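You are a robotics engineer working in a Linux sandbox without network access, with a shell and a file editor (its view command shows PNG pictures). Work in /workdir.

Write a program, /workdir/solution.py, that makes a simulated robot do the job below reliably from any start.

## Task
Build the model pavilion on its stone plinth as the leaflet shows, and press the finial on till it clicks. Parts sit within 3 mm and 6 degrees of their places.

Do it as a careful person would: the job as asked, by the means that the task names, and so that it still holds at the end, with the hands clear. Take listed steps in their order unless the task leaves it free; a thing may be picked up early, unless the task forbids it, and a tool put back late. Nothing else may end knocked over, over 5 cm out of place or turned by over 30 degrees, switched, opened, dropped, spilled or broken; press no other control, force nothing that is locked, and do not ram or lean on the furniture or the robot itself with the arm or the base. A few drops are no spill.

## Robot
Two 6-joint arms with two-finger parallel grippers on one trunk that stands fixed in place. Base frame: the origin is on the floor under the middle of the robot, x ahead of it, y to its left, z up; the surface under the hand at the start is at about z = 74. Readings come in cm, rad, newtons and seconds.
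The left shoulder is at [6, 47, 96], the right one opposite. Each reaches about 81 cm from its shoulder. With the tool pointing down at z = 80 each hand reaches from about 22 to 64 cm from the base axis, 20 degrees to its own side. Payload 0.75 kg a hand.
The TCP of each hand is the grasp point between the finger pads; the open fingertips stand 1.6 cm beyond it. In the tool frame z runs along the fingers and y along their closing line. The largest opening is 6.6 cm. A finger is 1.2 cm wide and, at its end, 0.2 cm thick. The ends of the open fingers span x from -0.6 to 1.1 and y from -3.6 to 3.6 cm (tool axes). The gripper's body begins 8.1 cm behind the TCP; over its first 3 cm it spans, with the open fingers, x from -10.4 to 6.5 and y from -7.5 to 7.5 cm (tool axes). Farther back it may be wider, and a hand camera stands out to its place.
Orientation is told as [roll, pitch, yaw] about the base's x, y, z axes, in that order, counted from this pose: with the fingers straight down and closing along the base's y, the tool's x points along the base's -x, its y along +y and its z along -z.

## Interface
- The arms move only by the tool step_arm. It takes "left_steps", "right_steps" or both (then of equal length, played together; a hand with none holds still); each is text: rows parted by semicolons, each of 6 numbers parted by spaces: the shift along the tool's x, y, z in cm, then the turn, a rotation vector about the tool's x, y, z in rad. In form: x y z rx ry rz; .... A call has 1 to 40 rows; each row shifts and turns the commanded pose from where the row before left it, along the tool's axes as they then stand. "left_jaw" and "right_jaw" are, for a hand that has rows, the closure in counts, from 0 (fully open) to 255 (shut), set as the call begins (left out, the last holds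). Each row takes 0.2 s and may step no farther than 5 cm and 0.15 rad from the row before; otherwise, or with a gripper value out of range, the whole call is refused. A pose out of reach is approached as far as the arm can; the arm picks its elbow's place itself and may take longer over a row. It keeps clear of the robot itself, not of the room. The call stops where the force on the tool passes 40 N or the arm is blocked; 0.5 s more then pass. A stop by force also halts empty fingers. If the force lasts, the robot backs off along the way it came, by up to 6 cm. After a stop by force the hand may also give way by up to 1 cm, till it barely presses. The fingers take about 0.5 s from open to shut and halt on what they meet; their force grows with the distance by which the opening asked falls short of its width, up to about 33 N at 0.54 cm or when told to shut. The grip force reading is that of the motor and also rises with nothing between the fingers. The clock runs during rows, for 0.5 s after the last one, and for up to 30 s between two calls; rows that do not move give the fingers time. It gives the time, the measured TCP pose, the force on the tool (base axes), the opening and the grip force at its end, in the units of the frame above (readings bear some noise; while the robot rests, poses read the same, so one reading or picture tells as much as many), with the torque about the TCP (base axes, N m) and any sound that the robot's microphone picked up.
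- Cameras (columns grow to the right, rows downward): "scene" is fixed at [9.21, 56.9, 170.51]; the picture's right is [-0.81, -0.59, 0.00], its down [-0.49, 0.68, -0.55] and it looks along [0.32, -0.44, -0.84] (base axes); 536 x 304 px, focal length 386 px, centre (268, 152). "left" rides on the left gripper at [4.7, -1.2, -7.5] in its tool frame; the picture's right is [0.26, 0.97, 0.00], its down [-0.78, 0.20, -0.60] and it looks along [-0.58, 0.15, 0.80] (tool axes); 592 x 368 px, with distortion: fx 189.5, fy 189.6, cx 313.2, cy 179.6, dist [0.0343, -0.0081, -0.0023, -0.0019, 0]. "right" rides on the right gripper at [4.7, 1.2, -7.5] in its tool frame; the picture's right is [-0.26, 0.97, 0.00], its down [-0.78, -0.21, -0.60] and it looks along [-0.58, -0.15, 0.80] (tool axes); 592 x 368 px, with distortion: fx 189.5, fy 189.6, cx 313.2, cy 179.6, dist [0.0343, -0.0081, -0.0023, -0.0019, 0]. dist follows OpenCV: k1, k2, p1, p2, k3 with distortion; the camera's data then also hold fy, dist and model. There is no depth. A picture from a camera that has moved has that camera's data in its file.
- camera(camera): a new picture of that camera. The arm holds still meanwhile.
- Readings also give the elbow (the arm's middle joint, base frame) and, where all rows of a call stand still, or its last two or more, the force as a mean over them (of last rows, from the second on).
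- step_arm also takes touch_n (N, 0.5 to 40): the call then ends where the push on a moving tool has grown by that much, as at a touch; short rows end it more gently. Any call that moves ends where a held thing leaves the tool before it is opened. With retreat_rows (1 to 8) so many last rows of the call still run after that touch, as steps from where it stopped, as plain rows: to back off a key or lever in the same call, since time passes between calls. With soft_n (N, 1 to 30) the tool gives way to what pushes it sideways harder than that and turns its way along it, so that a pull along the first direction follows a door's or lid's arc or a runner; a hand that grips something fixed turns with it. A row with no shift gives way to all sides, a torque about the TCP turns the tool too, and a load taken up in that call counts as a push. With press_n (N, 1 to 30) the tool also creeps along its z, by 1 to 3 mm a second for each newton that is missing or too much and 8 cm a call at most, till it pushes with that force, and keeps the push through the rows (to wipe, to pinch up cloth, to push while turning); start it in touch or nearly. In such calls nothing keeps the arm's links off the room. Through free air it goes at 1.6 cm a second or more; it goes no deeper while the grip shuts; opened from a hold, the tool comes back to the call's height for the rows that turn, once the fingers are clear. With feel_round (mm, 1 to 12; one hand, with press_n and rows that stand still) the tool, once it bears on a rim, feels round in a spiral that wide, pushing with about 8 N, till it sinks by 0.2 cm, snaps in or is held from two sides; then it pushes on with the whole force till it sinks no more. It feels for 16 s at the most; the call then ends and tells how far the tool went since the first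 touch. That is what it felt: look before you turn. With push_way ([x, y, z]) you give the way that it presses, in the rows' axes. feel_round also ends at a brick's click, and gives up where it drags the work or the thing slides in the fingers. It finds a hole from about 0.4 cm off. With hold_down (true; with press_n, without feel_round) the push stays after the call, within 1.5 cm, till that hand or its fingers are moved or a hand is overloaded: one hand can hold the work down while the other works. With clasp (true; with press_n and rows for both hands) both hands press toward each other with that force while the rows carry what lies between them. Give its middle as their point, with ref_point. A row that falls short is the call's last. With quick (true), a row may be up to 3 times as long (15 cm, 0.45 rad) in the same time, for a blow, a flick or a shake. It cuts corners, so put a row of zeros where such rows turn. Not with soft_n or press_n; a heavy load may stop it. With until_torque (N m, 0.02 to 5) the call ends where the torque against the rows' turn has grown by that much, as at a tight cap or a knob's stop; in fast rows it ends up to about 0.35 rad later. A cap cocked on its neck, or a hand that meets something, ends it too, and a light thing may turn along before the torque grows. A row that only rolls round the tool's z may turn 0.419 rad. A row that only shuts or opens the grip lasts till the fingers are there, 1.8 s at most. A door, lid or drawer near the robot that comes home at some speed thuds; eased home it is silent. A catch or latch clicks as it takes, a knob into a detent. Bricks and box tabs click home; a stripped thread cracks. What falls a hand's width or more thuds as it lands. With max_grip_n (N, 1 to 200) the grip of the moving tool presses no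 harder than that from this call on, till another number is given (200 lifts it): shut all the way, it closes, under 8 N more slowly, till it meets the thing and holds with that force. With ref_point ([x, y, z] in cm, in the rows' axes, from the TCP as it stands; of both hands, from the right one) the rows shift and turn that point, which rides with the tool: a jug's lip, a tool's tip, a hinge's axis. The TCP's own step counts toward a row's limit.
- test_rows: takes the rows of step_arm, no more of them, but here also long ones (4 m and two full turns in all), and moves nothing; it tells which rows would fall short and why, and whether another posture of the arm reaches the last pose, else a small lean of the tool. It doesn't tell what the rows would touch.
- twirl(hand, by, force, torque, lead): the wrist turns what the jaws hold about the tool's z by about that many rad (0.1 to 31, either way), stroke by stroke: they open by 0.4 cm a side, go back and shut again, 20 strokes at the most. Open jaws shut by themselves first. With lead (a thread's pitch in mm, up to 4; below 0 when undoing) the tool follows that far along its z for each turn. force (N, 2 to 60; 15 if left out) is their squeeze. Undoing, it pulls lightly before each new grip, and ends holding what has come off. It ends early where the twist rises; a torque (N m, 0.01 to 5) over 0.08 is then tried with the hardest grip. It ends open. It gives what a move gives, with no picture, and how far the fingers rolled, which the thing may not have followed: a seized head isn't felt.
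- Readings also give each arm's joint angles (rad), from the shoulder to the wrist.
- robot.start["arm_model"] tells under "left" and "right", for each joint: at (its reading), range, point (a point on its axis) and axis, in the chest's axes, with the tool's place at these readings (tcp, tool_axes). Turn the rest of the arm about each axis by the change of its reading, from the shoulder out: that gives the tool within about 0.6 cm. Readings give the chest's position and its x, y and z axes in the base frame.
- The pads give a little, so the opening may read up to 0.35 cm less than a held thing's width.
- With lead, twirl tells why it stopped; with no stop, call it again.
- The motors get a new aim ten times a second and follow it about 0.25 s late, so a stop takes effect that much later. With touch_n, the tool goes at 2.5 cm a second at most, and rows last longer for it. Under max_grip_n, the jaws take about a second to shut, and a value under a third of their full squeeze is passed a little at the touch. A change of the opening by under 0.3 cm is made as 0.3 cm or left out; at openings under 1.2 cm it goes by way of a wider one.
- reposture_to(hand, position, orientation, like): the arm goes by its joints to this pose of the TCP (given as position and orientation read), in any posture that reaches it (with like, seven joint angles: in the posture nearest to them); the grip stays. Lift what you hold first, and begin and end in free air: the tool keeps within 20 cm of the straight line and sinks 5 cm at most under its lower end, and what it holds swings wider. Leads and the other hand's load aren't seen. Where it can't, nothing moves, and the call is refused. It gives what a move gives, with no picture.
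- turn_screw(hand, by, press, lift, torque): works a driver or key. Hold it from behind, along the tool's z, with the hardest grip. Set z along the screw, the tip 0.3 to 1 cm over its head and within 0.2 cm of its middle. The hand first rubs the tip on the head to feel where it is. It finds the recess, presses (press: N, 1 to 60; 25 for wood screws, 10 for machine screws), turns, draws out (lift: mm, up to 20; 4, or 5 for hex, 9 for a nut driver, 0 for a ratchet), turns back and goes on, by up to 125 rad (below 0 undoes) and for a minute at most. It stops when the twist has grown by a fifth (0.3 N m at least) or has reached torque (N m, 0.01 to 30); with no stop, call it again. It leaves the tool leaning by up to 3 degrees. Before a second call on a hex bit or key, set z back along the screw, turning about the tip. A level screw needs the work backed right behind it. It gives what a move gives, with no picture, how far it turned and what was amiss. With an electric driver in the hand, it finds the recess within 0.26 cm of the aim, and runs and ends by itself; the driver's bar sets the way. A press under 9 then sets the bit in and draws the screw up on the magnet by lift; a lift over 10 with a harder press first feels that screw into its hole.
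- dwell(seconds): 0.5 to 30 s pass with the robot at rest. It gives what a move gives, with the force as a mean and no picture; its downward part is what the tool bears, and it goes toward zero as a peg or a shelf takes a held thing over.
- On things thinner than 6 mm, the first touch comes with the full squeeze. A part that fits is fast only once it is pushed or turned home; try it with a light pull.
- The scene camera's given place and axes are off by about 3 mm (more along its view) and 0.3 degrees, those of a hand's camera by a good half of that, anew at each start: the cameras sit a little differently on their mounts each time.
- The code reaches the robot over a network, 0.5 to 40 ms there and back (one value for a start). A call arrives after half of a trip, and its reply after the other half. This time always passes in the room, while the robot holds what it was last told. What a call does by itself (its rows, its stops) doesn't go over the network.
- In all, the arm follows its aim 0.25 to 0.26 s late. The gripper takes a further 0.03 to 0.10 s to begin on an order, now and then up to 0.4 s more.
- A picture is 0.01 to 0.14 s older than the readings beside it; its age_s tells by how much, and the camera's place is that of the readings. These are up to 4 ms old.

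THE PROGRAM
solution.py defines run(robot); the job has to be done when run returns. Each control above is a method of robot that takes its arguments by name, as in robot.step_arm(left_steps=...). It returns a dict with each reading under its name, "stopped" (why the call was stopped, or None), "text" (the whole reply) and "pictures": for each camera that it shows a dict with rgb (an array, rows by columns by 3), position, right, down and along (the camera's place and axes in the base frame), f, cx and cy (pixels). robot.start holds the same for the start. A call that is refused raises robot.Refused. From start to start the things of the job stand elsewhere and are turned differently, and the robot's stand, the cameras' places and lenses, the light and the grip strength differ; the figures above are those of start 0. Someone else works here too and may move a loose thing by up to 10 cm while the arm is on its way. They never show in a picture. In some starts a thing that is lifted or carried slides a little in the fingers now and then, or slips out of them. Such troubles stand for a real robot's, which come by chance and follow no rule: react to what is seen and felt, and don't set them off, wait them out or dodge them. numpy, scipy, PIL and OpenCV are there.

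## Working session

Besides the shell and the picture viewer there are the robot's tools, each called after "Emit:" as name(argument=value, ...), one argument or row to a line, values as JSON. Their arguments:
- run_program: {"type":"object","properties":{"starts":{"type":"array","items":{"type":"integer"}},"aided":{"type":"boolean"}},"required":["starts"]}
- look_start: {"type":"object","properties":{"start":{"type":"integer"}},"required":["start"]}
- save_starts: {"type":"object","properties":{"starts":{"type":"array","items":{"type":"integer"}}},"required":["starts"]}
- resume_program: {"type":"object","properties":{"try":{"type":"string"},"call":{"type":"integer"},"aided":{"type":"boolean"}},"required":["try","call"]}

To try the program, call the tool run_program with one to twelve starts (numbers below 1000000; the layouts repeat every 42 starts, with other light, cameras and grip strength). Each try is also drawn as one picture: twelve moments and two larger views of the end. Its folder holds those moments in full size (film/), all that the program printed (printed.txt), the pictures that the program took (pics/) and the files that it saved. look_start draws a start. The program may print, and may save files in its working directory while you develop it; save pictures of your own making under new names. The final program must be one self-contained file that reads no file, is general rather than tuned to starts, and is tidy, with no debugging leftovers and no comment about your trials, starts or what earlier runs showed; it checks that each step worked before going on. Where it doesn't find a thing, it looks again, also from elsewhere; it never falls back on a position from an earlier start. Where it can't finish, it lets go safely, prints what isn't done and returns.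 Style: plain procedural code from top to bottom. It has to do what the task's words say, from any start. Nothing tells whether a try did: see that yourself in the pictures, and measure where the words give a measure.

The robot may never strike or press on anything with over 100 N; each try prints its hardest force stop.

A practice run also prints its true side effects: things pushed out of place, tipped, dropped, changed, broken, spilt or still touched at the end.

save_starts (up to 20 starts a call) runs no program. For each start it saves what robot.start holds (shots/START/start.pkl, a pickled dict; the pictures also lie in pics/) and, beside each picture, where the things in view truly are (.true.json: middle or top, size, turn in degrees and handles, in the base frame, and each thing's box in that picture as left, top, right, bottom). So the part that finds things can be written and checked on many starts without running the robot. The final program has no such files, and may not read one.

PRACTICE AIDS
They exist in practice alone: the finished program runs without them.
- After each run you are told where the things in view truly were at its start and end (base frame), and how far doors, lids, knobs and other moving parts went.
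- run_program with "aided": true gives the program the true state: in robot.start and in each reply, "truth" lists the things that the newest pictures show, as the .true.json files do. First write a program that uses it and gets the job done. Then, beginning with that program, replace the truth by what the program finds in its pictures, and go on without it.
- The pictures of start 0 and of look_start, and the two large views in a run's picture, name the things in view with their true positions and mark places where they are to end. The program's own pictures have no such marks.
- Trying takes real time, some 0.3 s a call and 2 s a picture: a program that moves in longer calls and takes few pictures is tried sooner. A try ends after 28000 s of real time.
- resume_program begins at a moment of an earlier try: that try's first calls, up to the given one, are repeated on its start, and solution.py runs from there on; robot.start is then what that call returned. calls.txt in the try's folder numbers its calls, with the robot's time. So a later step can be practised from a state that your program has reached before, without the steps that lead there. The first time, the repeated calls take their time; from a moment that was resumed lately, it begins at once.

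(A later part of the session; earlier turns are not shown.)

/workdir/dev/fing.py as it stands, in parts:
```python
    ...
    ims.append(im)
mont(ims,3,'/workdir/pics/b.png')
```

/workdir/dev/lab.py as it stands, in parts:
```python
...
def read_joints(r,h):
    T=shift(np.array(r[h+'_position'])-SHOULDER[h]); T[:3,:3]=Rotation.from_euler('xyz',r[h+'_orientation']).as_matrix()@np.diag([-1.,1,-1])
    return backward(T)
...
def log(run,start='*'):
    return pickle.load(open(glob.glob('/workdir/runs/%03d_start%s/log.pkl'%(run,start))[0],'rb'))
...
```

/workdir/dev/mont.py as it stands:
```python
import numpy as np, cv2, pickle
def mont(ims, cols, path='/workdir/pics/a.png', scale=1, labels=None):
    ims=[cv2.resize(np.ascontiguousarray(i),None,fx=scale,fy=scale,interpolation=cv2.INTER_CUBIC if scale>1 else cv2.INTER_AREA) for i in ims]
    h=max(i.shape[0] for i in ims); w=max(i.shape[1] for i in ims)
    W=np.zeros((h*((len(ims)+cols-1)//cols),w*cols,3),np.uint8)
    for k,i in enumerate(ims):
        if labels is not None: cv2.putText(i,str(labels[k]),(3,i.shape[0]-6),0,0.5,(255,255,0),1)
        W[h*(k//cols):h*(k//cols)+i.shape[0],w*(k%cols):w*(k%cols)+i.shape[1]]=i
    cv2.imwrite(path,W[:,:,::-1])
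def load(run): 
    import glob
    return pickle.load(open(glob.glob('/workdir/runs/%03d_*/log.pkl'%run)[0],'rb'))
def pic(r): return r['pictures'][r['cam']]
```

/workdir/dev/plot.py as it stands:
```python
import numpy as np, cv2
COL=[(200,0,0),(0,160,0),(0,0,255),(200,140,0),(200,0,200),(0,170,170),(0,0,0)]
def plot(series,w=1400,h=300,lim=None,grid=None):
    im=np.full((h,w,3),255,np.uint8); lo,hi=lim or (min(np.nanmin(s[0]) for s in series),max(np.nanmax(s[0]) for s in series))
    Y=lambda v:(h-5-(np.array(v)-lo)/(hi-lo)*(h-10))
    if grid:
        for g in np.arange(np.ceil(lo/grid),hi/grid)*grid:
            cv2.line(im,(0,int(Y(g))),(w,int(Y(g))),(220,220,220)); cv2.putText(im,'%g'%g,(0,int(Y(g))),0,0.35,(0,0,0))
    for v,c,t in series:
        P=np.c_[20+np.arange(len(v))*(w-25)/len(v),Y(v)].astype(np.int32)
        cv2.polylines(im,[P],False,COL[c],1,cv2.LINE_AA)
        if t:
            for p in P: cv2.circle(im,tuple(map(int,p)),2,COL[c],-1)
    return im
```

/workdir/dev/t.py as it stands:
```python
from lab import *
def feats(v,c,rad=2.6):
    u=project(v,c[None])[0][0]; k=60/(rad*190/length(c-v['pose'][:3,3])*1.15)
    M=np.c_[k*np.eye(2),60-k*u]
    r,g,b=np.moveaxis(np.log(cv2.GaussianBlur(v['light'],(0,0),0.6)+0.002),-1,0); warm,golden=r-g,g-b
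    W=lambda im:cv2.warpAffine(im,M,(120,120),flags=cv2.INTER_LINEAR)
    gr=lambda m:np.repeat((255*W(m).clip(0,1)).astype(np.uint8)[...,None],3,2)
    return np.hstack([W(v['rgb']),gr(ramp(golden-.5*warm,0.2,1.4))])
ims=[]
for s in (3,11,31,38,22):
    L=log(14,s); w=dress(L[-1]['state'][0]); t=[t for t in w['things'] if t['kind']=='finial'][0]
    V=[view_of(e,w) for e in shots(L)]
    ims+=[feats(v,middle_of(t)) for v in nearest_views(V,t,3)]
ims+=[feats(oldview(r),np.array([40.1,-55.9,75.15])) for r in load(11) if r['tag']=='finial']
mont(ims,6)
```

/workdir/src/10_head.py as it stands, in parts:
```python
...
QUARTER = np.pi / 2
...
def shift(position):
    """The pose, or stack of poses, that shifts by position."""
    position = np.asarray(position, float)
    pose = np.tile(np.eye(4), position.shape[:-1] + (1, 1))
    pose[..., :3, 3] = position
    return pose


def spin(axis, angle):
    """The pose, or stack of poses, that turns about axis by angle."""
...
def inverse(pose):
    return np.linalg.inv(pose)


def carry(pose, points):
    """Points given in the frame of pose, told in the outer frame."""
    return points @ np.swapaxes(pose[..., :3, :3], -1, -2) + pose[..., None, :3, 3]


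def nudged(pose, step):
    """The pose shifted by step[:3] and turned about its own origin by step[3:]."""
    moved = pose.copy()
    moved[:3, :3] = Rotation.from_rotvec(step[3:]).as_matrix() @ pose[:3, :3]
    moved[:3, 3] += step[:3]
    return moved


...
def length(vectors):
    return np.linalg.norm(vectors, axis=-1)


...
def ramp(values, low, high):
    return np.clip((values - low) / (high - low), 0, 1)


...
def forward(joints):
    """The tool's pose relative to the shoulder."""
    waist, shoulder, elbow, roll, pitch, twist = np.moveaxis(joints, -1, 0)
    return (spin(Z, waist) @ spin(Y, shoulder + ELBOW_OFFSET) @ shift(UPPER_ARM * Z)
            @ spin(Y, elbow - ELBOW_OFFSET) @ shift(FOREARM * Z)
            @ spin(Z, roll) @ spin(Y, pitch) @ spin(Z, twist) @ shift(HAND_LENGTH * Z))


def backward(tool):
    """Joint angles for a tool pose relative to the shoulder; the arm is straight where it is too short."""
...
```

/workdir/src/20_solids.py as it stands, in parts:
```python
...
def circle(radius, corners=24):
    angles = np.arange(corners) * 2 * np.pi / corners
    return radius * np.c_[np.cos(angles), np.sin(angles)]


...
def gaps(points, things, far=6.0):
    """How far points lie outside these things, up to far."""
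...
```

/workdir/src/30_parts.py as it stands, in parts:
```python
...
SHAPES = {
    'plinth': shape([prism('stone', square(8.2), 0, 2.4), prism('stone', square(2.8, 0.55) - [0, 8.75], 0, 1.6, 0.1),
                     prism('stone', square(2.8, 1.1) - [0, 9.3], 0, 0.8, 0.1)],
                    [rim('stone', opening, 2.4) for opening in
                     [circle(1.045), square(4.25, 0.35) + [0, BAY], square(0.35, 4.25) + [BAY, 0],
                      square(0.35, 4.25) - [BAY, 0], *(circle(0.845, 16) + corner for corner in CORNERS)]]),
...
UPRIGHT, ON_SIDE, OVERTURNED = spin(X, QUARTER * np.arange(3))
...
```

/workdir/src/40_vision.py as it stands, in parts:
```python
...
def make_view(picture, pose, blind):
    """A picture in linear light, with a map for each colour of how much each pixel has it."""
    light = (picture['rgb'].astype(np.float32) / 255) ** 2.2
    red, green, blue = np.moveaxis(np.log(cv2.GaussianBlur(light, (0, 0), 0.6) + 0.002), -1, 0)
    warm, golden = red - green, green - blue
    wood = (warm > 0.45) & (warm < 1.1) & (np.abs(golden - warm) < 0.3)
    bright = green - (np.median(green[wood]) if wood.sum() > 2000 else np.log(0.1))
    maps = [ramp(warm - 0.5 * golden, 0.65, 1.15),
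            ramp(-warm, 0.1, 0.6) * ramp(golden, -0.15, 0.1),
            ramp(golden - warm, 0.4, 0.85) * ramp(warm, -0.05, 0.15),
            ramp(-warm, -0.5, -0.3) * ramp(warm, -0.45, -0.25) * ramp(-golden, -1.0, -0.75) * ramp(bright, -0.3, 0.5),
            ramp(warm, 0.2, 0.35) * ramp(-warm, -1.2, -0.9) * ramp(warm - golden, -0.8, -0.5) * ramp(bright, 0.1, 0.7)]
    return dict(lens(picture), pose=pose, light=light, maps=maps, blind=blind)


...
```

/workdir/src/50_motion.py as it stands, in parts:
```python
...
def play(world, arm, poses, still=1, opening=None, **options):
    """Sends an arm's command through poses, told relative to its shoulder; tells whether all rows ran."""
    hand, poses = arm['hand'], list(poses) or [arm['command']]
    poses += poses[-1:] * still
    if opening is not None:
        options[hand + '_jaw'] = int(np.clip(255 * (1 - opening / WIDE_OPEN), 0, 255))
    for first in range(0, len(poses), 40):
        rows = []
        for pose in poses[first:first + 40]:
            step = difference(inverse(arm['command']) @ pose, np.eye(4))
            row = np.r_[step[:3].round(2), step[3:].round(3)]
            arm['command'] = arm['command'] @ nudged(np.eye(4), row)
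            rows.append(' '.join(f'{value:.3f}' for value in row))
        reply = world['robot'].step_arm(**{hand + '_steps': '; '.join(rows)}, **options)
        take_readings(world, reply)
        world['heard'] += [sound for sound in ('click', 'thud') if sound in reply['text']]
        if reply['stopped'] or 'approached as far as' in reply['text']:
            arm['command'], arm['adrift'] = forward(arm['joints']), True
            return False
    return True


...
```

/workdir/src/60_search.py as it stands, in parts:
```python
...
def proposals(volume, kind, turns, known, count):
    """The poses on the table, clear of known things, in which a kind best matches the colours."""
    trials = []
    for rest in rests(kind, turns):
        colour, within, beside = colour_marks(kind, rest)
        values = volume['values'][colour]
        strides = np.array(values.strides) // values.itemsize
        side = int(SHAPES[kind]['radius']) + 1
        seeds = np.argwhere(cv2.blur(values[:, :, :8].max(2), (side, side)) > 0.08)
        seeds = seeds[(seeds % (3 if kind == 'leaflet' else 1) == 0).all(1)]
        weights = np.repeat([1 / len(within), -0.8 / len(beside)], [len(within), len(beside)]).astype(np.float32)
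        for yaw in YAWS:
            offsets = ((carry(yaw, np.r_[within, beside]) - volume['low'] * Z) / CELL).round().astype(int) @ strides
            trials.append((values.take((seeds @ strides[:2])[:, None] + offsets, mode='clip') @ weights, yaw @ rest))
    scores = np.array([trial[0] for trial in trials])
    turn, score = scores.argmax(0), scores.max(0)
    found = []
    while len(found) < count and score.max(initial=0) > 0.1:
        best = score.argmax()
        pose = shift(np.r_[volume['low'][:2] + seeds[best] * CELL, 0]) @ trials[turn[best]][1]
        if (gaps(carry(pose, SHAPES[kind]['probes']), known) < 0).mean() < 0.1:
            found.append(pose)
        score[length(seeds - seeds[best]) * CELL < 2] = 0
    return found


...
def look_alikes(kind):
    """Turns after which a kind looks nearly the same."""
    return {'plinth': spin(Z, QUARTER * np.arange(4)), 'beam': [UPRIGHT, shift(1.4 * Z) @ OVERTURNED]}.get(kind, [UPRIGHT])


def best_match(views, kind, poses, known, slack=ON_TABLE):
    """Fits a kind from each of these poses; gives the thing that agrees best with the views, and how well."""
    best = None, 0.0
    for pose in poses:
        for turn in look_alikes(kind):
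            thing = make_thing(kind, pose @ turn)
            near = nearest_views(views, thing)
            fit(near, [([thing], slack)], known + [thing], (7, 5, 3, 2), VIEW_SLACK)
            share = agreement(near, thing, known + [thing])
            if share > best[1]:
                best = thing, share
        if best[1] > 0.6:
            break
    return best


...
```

View /workdir/pics/a.png

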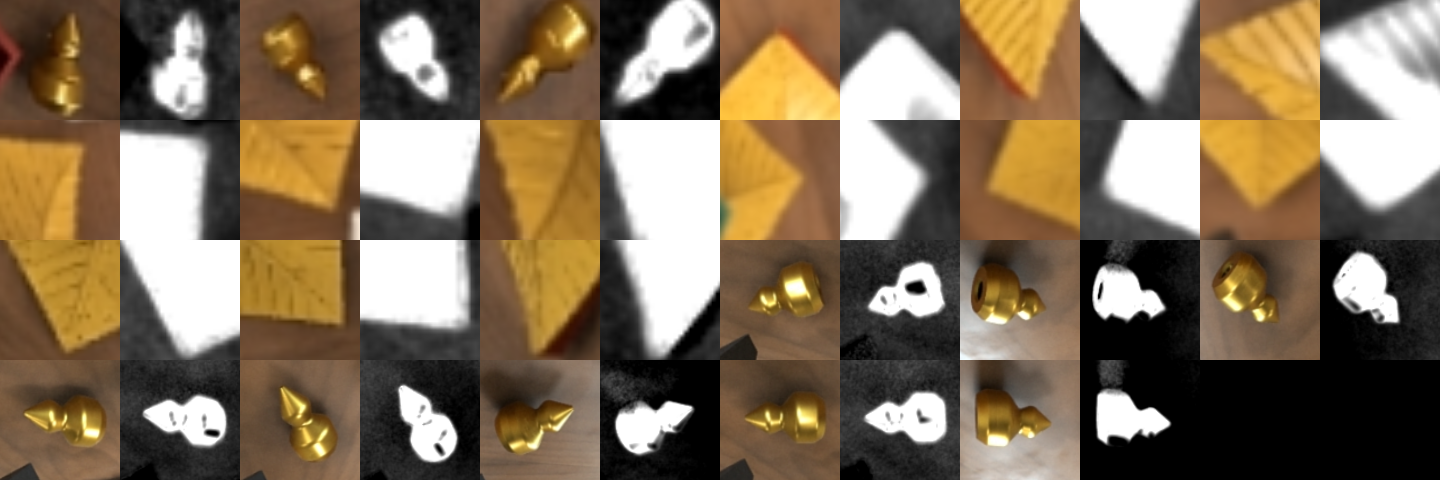

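```bash
cd /workdir && python3 - <<'E'
s=open('src/40_vision.py').read()
s=s.replace("ramp(golden - warm, 0.4, 0.85) * ramp(warm, -0.05, 0.15)","ramp(golden - 0.5 * warm, 0.7, 1.15) * ramp(warm, -0.15, 0.05)")
open('src/40_vision.py','w').write(s)
s=open('src/60_search.py').read()
s=s.replace("        if (gaps(carry(pose, SHAPES[kind]['probes']), known) < 0).mean() < 0.1:","        room = gaps(carry(pose, np.vstack([SHAPES[kind]['middle'], SHAPES[kind]['probes']])), known)\n        if room[0] > 0.6 and (room < 0).mean() < 0.1:")
a=s.index("    return {'plinth': spin"); b=s.index("def best_match")
s=s[:a]+'''    return {'plinth': spin(Z, QUARTER * np.arange(4)), 'beam': [UPRIGHT, shift(1.4 * Z) @ OVERTURNED],
            'finial': shift(1.1 * Z) @ spin(Y, np.arange(6) * np.pi / 3) @ shift(-1.1 * Z)}.get(kind, [UPRIGHT])


'''+s[b:]
open('src/60_search.py','w').write(s)
E
cd dev; sed -i "s/for k in ('finial','lantern')/for k in ('finial',)/" t.py;  OMP_NUM_THREADS=1 python3 t.py | cut -c1-20,130-
cat > t2.py <<'E'
from lab import *
from plot import *
rows=[]
for k,s in enumerate((3,11,31,38,35,22)):
    L=log(14,s)
    for e in L:
        if e['op']=='step_arm':
            h='left' if 'left_steps' in e['kw'] else 'right'; C=e['cmd'][h]; q=read_joints(e['reply'],h)
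            R=[np.array(r.split(),float) for r in e['kw'][h+'_steps'].split(';')]
            P=C
            for r in R[::-1][:4]: P=P@inverse(nudged(np.eye(4),r))
            d=backward(C)-backward(P); T=forward(q)
            rows.append(np.r_[k,backward(C)-q,d,length((T[:3,3]-15*T[:3,2])[:2]),np.sin(q[1]+q[2])])
A=np.array(rows); ims=[]
for j in range(6):
    im=np.full((300,450,3),255,np.uint8)
    for g in range(-40,41,10): cv2.line(im,(0,150-int(g*3.5)),(450,150-int(g*3.5)),(220,220,220) if g else (0,0,0)); cv2.putText(im,str(g),(0,150-int(g*3.5)),0,.35,(0,0,0))
    for r in A:
        x=(r[13]-20)*10 if j==1 else r[14]*440 if j==2 else 30+r[0]*70+r[13]
        cv2.circle(im,(int(x),int(150-3500*r[1+j])),2,(200,0,0) if r[7+j]>.01 else (0,0,255) if r[7+j]<-.01 else (170,170,170),-1)
    ims.append(im)
mont(ims,3,'/workdir/pics/b.png')
F=pickle.load(open('/workdir/runs/011_start14/fric.pkl','rb'))
for f in F[:16]: print((f[2]-F[0][2])*1000,(f[3]-F[0][2])*1000,(forward(f[3])-forward(F[0][3]))[:3,3])
E
python3 t2.py
```

```text
[0. 0. 0. 0. 0. 0.] [-0.406 -6.571 -9.346 12.699 14.465 -1.223] [0. 0. 0.]
[ 0.     1.423  0.922  0.    -2.345  0.   ] [-0.162 -3.359 -9.283 10.961 12.186  0.328] [ 0.01  0.   -0.18]
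[ 0.     2.854  1.831  0.    -4.684  0.   ] [-0.294 -2.477 -7.715 11.1    8.738  0.077] [ 0.02  0.   -0.26]
[ 0.     4.292  2.726  0.    -7.018  0.   ] [-0.406 -1.544 -8.387 12.798  8.501 -3.079] [ 0.02  0.02 -0.29]
[ 0.     5.737  3.609  0.    -9.346  0.   ] [-0.332  3.76  -7.943 13.625  4.764 -4.55 ] [ 0.01  0.03 -0.6 ]
[  0.      7.19    4.478   0.    -11.668  -0.   ] [-0.139  3.264 -4.143 12.724  0.445 -2.849] [-0.01  0.01 -0.67]
[  0.      8.65    5.334   0.    -13.984   0.   ] [-0.139  3.473 -2.74  12.75  -1.167 -2.882] [-0.02  0.   -0.72]
[  0.     10.118   6.177   0.    -16.295  -0.   ] [-0.001  5.685 -2.943 12.675 -4.176 -2.731] [ 0.    0.03 -0.82]
[  0.     11.593   7.007   0.    -18.6     0.   ] [-0.001  6.401 -2.493 12.694 -5.342 -2.755] [ 0.    0.03 -0.87]
[  0.     13.076   7.823   0.    -20.899   0.   ] [ 0.052  9.353 -1.572 11.891 -8.227 -1.227] [ 0.    0.02 -1.06]
[  0.     14.565   8.627   0.    -23.192   0.   ] [ 0.187 10.618 -1.436 11.802 -9.63  -1.049] [ 0.    0.03 -1.13]
[  0.     16.062   9.418   0.    -25.48    0.   ] [  0.187  13.365  -2.293  11.831 -11.519  -1.086] [ 0.02  0.05 -1.25]
[  0.     17.567  10.196   0.    -27.762   0.   ] [  0.052  14.67    0.295  12.003 -15.41   -1.368] [ 0.01  0.03 -1.39]
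[  0.     19.078  10.96    0.    -30.038   0.   ] [  0.052  14.67    0.295  12.003 -15.41   -1.368] [ 0.01  0.03 -1.39]
[  0.     20.597  11.712   0.    -32.309   0.   ] [  0.329  16.57    0.677  11.814 -19.695  -1.018] [ 0.03  0.07 -1.48]
[  0.     22.123  12.451   0.    -34.574  -0.   ] [ -0.212  19.443   1.024  12.317 -22.909  -1.91 ] [ 0.06  0.06 -1.64]
```

View /workdir/pics/a.png

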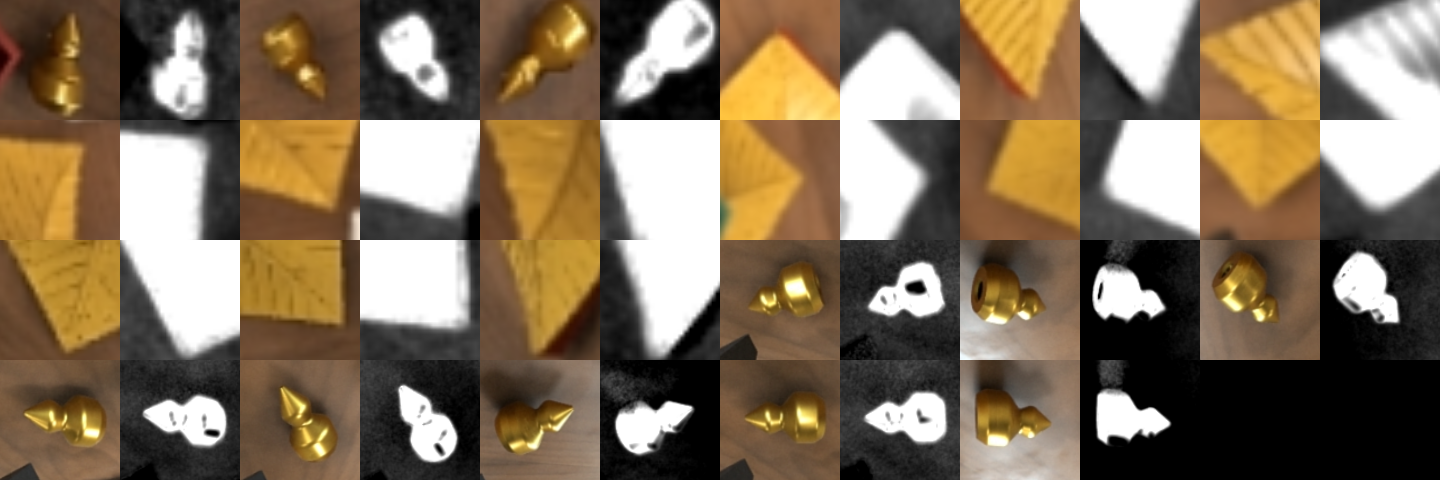

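View /workdir/pics/b.png

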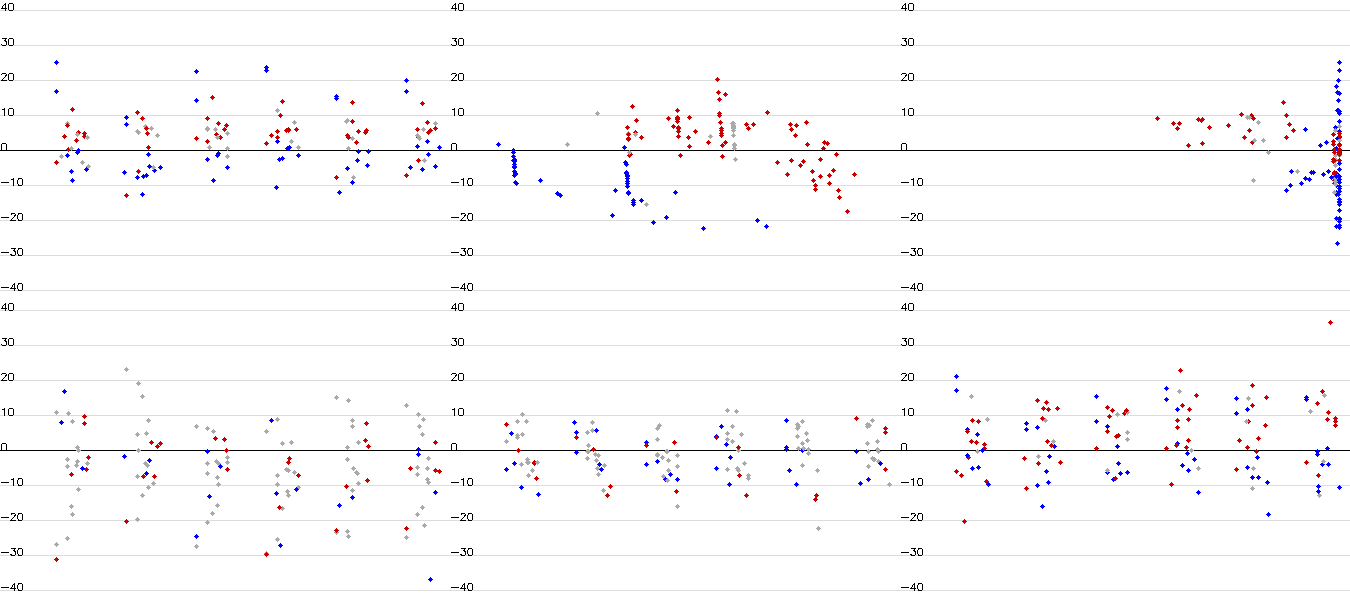

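```bash
cd /workdir && ls && wc -l src/* dev/* && cat src/10_head.py src/20_solids.py src/30_parts.py
```

```text
dev
pics
runs
shots
solution.py
src
start0
   135 src/10_head.py
    96 src/20_solids.py
   130 src/30_parts.py
   199 src/40_vision.py
   163 src/50_motion.py
   224 src/60_search.py
    12 src/90_run.py
     0 dev/X14.pkl
    44 dev/base0.py
     5 dev/build.sh
    63 dev/cal0.py
    14 dev/cal1.py
    32 dev/cal2.py
    49 dev/cal7.pkl
    16 dev/col.py
    33 dev/e1.py
    32 dev/e2.py
    12 dev/e3.py
    22 dev/e4.py
    48 dev/e5.py
    33 dev/exp_common.py
    33 dev/fing.py
   107 dev/lab.py
    18 dev/m1.py
    27 dev/m2.py
    40 dev/meas0.py
    13 dev/mont.py
    39 dev/plinths.pkl
    14 dev/plot.py
    12 dev/showf.py
    25 dev/stats1.py
    15 dev/t.py
    24 dev/t2.py
    67 dev/tail.py
     4 dev/x1.py
  1800 total
"""Builds the model pavilion on its plinth with two arms and their hand cameras.

Each arm is first calibrated against the plinth. Every part is then found by its colour and shape,
measured by fitting its edges in the pictures, gripped so that its place can be reached (by way of
the other hand if need be), measured again over its place, lowered in and checked.
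Lengths are in cm, angles in rad, and poses are 4 x 4 matrices in the base frame.
"""
import itertools

import cv2
import numpy as np
from scipy.optimize import least_squares
from scipy.spatial import ConvexHull
from scipy.spatial.transform import Rotation

HANDS = ('left', 'right')
OTHER = {'left': 'right', 'right': 'left'}
SIDE = {'left': 1, 'right': -1}
TABLE_Z = 74.0
WIDE_OPEN = 6.6
X, Y, Z = np.eye(3)
QUARTER = np.pi / 2


# ---------------------------------------------------------------- poses

def shift(position):
    """The pose, or stack of poses, that shifts by position."""
    position = np.asarray(position, float)
    pose = np.tile(np.eye(4), position.shape[:-1] + (1, 1))
    pose[..., :3, 3] = position
    return pose


def spin(axis, angle):
    """The pose, or stack of poses, that turns about axis by angle."""
    cross = np.zeros((4, 4))
    cross[[2, 0, 1], [1, 2, 0]] = axis
    cross = cross - cross.T
    angle = np.asarray(angle, float)[..., None, None]
    return np.eye(4) + np.sin(angle) * cross + (1 - np.cos(angle)) * (cross @ cross)


def inverse(pose):
    return np.linalg.inv(pose)


def carry(pose, points):
    """Points given in the frame of pose, told in the outer frame."""
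    return points @ np.swapaxes(pose[..., :3, :3], -1, -2) + pose[..., None, :3, 3]


def nudged(pose, step):
    """The pose shifted by step[:3] and turned about its own origin by step[3:]."""
    moved = pose.copy()
    moved[:3, :3] = Rotation.from_rotvec(step[3:]).as_matrix() @ pose[:3, :3]
    moved[:3, 3] += step[:3]
    return moved


def difference(goal, pose):
    """The step that nudges pose into goal."""
    turn = Rotation.from_matrix(goal[:3, :3] @ pose[:3, :3].T).as_rotvec()
    return np.r_[goal[:3, 3] - pose[:3, 3], turn]


def length(vectors):
    return np.linalg.norm(vectors, axis=-1)


def unit(vectors):
    return vectors / np.maximum(length(vectors), 1e-9)[..., None]


def ramp(values, low, high):
    return np.clip((values - low) / (high - low), 0, 1)


# ---------------------------------------------------------------- arm kinematics

SHOULDER = {'left': np.array([6.0, 47.0, 96.0]), 'right': np.array([6.0, -47.0, 96.0])}
UPPER_ARM, FOREARM, HAND_LENGTH, ELBOW_OFFSET = 30.585, 30.0, 19.975, 0.19595
JOINT_SIGN = {'left': np.array([-1, 1, 1, -1, 1, -1]), 'right': np.ones(6)}
CAMERA_MOUNT = {'left': nudged(np.eye(4), [4.68, -1.26, -7.6, -0.5451, -0.4180, 1.2624]),
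                'right': nudged(np.eye(4), [4.71, 1.26, -7.5, -0.4475, -0.5824, 1.7567])}


def forward(joints):
    """The tool's pose relative to the shoulder."""
    waist, shoulder, elbow, roll, pitch, twist = np.moveaxis(joints, -1, 0)
    return (spin(Z, waist) @ spin(Y, shoulder + ELBOW_OFFSET) @ shift(UPPER_ARM * Z)
            @ spin(Y, elbow - ELBOW_OFFSET) @ shift(FOREARM * Z)
            @ spin(Z, roll) @ spin(Y, pitch) @ spin(Z, twist) @ shift(HAND_LENGTH * Z))


def backward(tool):
    """Joint angles for a tool pose relative to the shoulder; the arm is straight where it is too short."""
    wrist = tool[..., :3, 3] - HAND_LENGTH * tool[..., :3, 2]
    cosine = (length(wrist) ** 2 - UPPER_ARM ** 2 - FOREARM ** 2) / (2 * UPPER_ARM * FOREARM)
    bend = np.arccos(np.clip(cosine, -1, 1))
    waist = np.arctan2(wrist[..., 1], wrist[..., 0])
    lean = (np.arctan2(length(wrist[..., :2]), wrist[..., 2])
            - np.arctan2(FOREARM * np.sin(bend), UPPER_ARM + FOREARM * np.cos(bend)))
    rest = spin(Y, -lean - bend) @ spin(Z, -waist) @ tool
    return np.stack([waist, lean - ELBOW_OFFSET, bend + ELBOW_OFFSET,
                     np.arctan2(rest[..., 1, 2], rest[..., 0, 2]), np.arccos(np.clip(rest[..., 2, 2], -1, 1)),
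                     np.arctan2(rest[..., 2, 1], -rest[..., 2, 0])], -1)


def shoulder_pose(hand, errors):
    return nudged(shift(SHOULDER[hand]), errors[12:])


def true_tool(hand, errors, joints):
    """The tool's true pose at these joint readings; errors holds those of joints, camera mount and base."""
    return shoulder_pose(hand, errors) @ forward(joints + errors[:6])


def camera_mount(hand, errors):
    return nudged(CAMERA_MOUNT[hand], errors[6:12])


def camera_pose(hand, errors, joints):
    return true_tool(hand, errors, joints) @ camera_mount(hand, errors)


def tool_pose(arm, joints=None):
    return arm['drift'] @ true_tool(arm['hand'], arm['errors'], arm['joints'] if joints is None else joints)


def joints_for(arm, tool):
    """The joint readings at which the tool truly has this pose."""
    return backward(inverse(arm['drift'] @ shoulder_pose(arm['hand'], arm['errors'])) @ tool) - arm['errors'][:6]


# ---------------------------------------------------------------- shapes

COLOURS = ('red', 'green', 'yellow', 'stone', 'tan', 'black')
CREASE, ROUND, RIM = range(3)


def square(half_x, half_y=None):
    return np.array([[1, 1], [-1, 1], [-1, -1], [1, -1]]) * [half_x, half_y or half_x]


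def circle(radius, corners=24):
    angles = np.arange(corners) * 2 * np.pi / corners
    return radius * np.c_[np.cos(angles), np.sin(angles)]


def at_height(polygon, z):
    return np.c_[polygon, np.full(len(polygon), z)]


def edge_samples(start, end, face_a, face_b, sort, colour, rough):
    """Rows of: point, direction, the normals of both faces, sort, colour, and the model's roughness."""
    count = max(1, round(length(end - start) / max(0.3, length(end - start) / 24)))
    return [np.r_[start + (end - start) * (k + 0.5) / count, unit(end - start), face_a, face_b,
                  sort, COLOURS.index(colour), rough] for k in range(count)]


def solid(colour, points, rough=0.0):
    """The convex body around these points, with its faces and samples of its edges."""
    hull = ConvexHull(points)
    edges = []
    for a, (corners, neighbours) in enumerate(zip(hull.simplices, hull.neighbors)):
        for k, b in enumerate(neighbours):
            face_a, face_b = hull.equations[a, :3], hull.equations[b, :3]
            if a < b and face_a @ face_b < 0.9999:
                start, end = points[np.delete(corners, k)]
                edges += edge_samples(start, end, face_a, face_b, ROUND if face_a @ face_b > 0.6 else CREASE,
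                                      colour, rough)
    return {'colour': colour, 'points': points[hull.vertices], 'edges': np.array(edges),
            'faces': np.unique(hull.equations.round(6), axis=0)}


def prism(colour, polygon, bottom, top, rough=0.0):
    return solid(colour, np.r_[at_height(polygon, bottom), at_height(polygon, top)], rough)


def turned(colour, profile, rough=0.0):
    """A convex body of revolution from (height, radius) pairs."""
    return solid(colour, np.vstack([at_height(circle(radius), z) for z, radius in profile]), rough)


def rim(colour, polygon, z, facing=1):
    """Samples of the edge of an opening in a level face."""
    corners = at_height(polygon, z)
    return [row for start, end in zip(corners, np.roll(corners, -1, 0))
            for row in edge_samples(start, end, facing * Z, unit(np.cross(Z, end - start)), RIM, colour, 0.0)]


def body_gaps(body, points):
    """How far points lie outside a convex body, at least."""
    box = length(np.maximum(np.maximum(body['points'].min(0) - points, points - body['points'].max(0)), 0))
    planes = (points @ body['faces'][:, :3].T + body['faces'][:, 3]).max(-1)
    return np.where(planes > 0, np.maximum(planes, box), planes)


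def thinned(points, spacing):
    return points[np.unique((points / spacing).round(), axis=0, return_index=True)[1]]


def shape(solids, rims=(), edges=None):
    """A thing made of convex bodies, with the edges that show on its outside."""
    if edges is None:
        edges = np.vstack([body['edges'] for body in solids])
    for face, next_face in ((6, 9), (9, 6)):
        beside = edges[:, :3] + 0.02 * edges[:, face:face + 3] - 0.01 * edges[:, next_face:next_face + 3]
        edges = edges[np.min([body_gaps(body, beside) for body in solids], 0) >= 0]
    points = np.vstack([body['points'] for body in solids])
    middle = (points.min(0) + points.max(0)) / 2
    return {'solids': solids, 'edges': np.vstack([edges, *rims]), 'points': points, 'middle': middle,
            'radius': length(points - middle).max(),
            'probes': thinned(np.vstack([points] + [body['edges'][:, :3] for body in solids]), 1.2)}


def gaps(points, things, far=6.0):
    """How far points lie outside these things, up to far."""
    flat = points.reshape(-1, 3)
    gap = (np.zeros(points.shape[:-1]) + far).ravel()
    squares = (flat ** 2).sum(1)
    for thing in things:
        middle = middle_of(thing)
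        near = np.flatnonzero(squares - 2 * flat @ middle + middle @ middle < (gap + thing['shape']['radius']) ** 2)
        local = (flat[near] - thing['pose'][:3, 3]) @ thing['pose'][:3, :3]
        for body in thing['shape']['solids'] if len(near) else ():
            gap[near] = np.minimum(gap[near], body_gaps(body, local))
    return gap.reshape(points.shape[:-1])


# ---------------------------------------------------------------- the kit

BAY = 5.5
CORNERS = square(BAY)


def eaves(half, z, lift):
    """Samples of a roof's four eaves, which curve up toward the corners."""
    along = np.linspace(-1, 1, 25)
    line = np.c_[np.full(25, half), half * along, z + lift * np.abs(along) ** 3]
    return [edge_samples(start, end, Z, turn[:3, 0], RIM, 'yellow', 0.05)[0]
            for turn in spin(Z, QUARTER * np.arange(4))
            for start, end in zip(carry(turn, line), carry(turn, line[1:]))]


def slopes(sections):
    """A roof's slopes from (height, half width) pairs."""
    return [solid('yellow', np.r_[at_height(square(wide), low), at_height(square(narrow), high)])
            for (low, wide), (high, narrow) in zip(sections, sections[1:])]


def roof(crown, sections, rims):
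    edges = np.vstack([body['edges'] for body in crown])
    return shape(crown + slopes(sections), rims, edges[edges[:, 2] > sections[-1][0] + 0.3])


SHAPES = {
    'plinth': shape([prism('stone', square(8.2), 0, 2.4), prism('stone', square(2.8, 0.55) - [0, 8.75], 0, 1.6, 0.1),
                     prism('stone', square(2.8, 1.1) - [0, 9.3], 0, 0.8, 0.1)],
                    [rim('stone', opening, 2.4) for opening in
                     [circle(1.045), square(4.25, 0.35) + [0, BAY], square(0.35, 4.25) + [BAY, 0],
                      square(0.35, 4.25) - [BAY, 0], *(circle(0.845, 16) + corner for corner in CORNERS)]]),
    'leaflet': shape([solid('stone', np.r_[at_height(square(21.2, 0.4), 0),
                                           at_height(square(21.2, 0.4) + [0, 14.7], 25.7)], 0.5)]),
    'rack': shape([prism('tan', square(5.4, 12), 0, 1.8, 0.05)]),
    'table': shape([prism('stone', circle(1.0), 0, 2.9), prism('stone', circle(1.9), 2.9, 3.85)]),
    'railing': shape([prism('red', square(4.18, 0.3), 0, 4.2)]),
    'column': shape([prism('red', circle(0.8), 0, 10.2), turned('tan', [(10.2, 0.345), (11.34, 0.345), (11.5, 0.21)])]),
    'beam': shape([prism('green', square(7.6, 0.8), 0, 0.7), prism('green', square(4.625, 0.8), 0, 1.4),
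                   *(prism('green', square(0.6125, 0.8) + [x, 0], 0, 1.4) for x in (-6.9875, 6.9875))],
                  [rim('green', circle(0.436, 16) + [x, 0], z, facing)
                   for x in (-BAY, BAY) for z, facing in ((0.7, 1), (0, -1))]),
    'large roof': roof([prism('green', square(2.556), 3.6, 5.2)], [(0, 4.6), (1.23, 8.66), (2.2, 5.5), (3.9, 2.55)],
                       [rim('green', square(2.15), 5.2), eaves(8.66, 1.23, 0.84)]),
    'lantern': shape([prism('red', square(2.1), 0, 3.8)], [rim('red', square(1.78), 3.8)]),
    'small roof': roof([prism('green', circle(1.17), 3.0, 4.5), turned('tan', [(4.5, 0.34), (5.22, 0.34), (5.4, 0.21)])],
                       [(0, 1.7), (1.15, 5.085), (1.9, 3.0), (3.2, 1.0)], [eaves(5.085, 1.15, 0.51)]),
    'finial': shape([turned('yellow', [(0, 0.88), (0.39, 1.145), (1.26, 1.145), (1.93, 0.47)]),
                     turned('yellow', [(1.93, 0.47), (2.27, 0.665), (2.57, 0.665), (3.49, 0.05)])],
                    [rim('yellow', circle(0.38, 12), 0, -1)]),
}
IN_RACK = ([('column', shift([x, y, 0.5])) for x in (-2.8, 2.8) for y in (4.0, 9.6)]
           + [('railing', shift([0, y, 1.0])) for y in (-1.15, -5.65, -10.15)])
SHAPES['rackful'] = shape(SHAPES['rack']['solids'] + [solid('red', carry(place, SHAPES[kind]['solids'][0]['points']))
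                                                      for kind, place in IN_RACK])


def make_thing(kind, pose):
    return {'kind': kind, 'shape': SHAPES[kind], 'pose': pose}


def middle_of(thing):
    return thing['pose'][:3, :3] @ thing['shape']['middle'] + thing['pose'][:3, 3]


def without(things, *left_out):
    return [thing for thing in things if not any(thing is other for other in left_out)]


def rests(kind, turns):
    """The poses in which a thing, turned in each of these ways, lies with its middle over the table's origin."""
    poses = np.array([turn @ shift(-SHAPES[kind]['middle']) for turn in turns])
    poses[:, 2, 3] += TABLE_Z - carry(poses, SHAPES[kind]['points'])[..., 2].min(1)
    return poses


UPRIGHT, ON_SIDE, OVERTURNED = spin(X, QUARTER * np.arange(3))


# ---------------------------------------------------------------- the hands

FINGER_SECTIONS = np.array([  # z, x from, x to, y from and y to, counted from the fingertip's inner edge
    [1.6, -0.15, 0.87, 0.0, 0.2], [-4.2, -2.2, 2.2, 0.45, 2.2], [-5.0, -2.5, 3.0, 0.5, 2.4],
    [-6.2, -2.5, 3.0, 0.6, 2.5], [-8.0, -2.0, 2.0, 0.6, 2.5]])
FINGER = [np.array([[x, y, z] for z, *spans in pair for x in spans[:2] for y in spans[2:]])
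          for pair in zip(FINGER_SECTIONS, FINGER_SECTIONS[1:])]
SHAPES['finger'] = shape([solid('black', corners) for corners in FINGER])
SHAPES['far finger'] = shape([solid('black', corners * [1, -1, 1]) for corners in FINGER])
SHAPES['palm'] = shape([prism('black', square(2.6, 7.5), -10.2, -7), prism('black', square(3.4), -23, -10),
                        prism('black', square(4, 2.3) - [7, 0], -13.6, -8.4),
                        prism('black', square(2, 2.5) + [4.5, 0], -11, -8)])
SHAPES['forearm'] = shape([prism('black', square(3.2), 0, FOREARM)])
SHAPES['room'] = shape([prism('black', square(120), 0, TABLE_Z), prism('black', square(20, 64) - [2.7, 0], 0, 84.5),
                        *(prism('black', circle(radius, 8) + place[:2], 84, top)
                          for place in SHOULDER.values() for radius, top in ((10.5, 88.5), (7, 100)))])
SHAPES['unseen'] = shape([prism('black', square(120), 0, TABLE_Z + 12)])
ROOM = make_thing('room', np.eye(4))
PALM_BALLS = np.array([[x, y, -8.9, 2.6] for x in (-1, 1) for y in (-5.8, -2.9, 0, 2.9, 5.8)]
                      + [[x, y, z, radius] for x, z, radius in ((-8.4, -11, 3.3), (4.9, -8.8, 2.1)) for y in (-1, 1)]
                      + [[0, 0, z, 4.6] for z in (-13, -16.5, -20)] + [[-5, 0, -12, 2.2]])


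def hand_balls(opening):
    """Rows of centre and radius, in the tool frame: balls that cover a hand, more amply toward the wrist."""
    balls = []
    for z in (1.48, 1.0, 0.3, -0.6, -1.6, -2.8, -4.2, -5.6):
        back, front, inner, outer = (np.interp(-z, -FINGER_SECTIONS[:, 0], span) for span in FINGER_SECTIONS.T[1:])
        radius = (outer - inner) / 2
        balls += [[x, side * (opening + inner + outer) / 2, z, radius + inner]
                  for x in np.linspace(back + radius, front - radius, 3) for side in (1, -1)]
    return np.r_[balls, PALM_BALLS]


def hand_things(tool, opening):
    return [make_thing('finger', tool @ shift(Y * opening / 2)), make_thing('far finger', tool @ shift(-Y * opening / 2)),
            make_thing('palm', tool)]


def elbow_pose(arm, joints):
    waist, shoulder, elbow = np.moveaxis(joints + arm['errors'][:6], -1, 0)[:3]
    return (shift(SHOULDER[arm['hand']]) @ spin(Z, waist) @ spin(Y, shoulder + ELBOW_OFFSET) @ shift(UPPER_ARM * Z)
            @ spin(Y, elbow - ELBOW_OFFSET))


def arm_things(arm, joints=None):
    """An arm's hand and forearm, as things that are in the way."""
    joints = arm['joints'] if joints is None else joints
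    return hand_things(tool_pose(arm, joints), arm['width']) + [make_thing('forearm', elbow_pose(arm, joints))]
```

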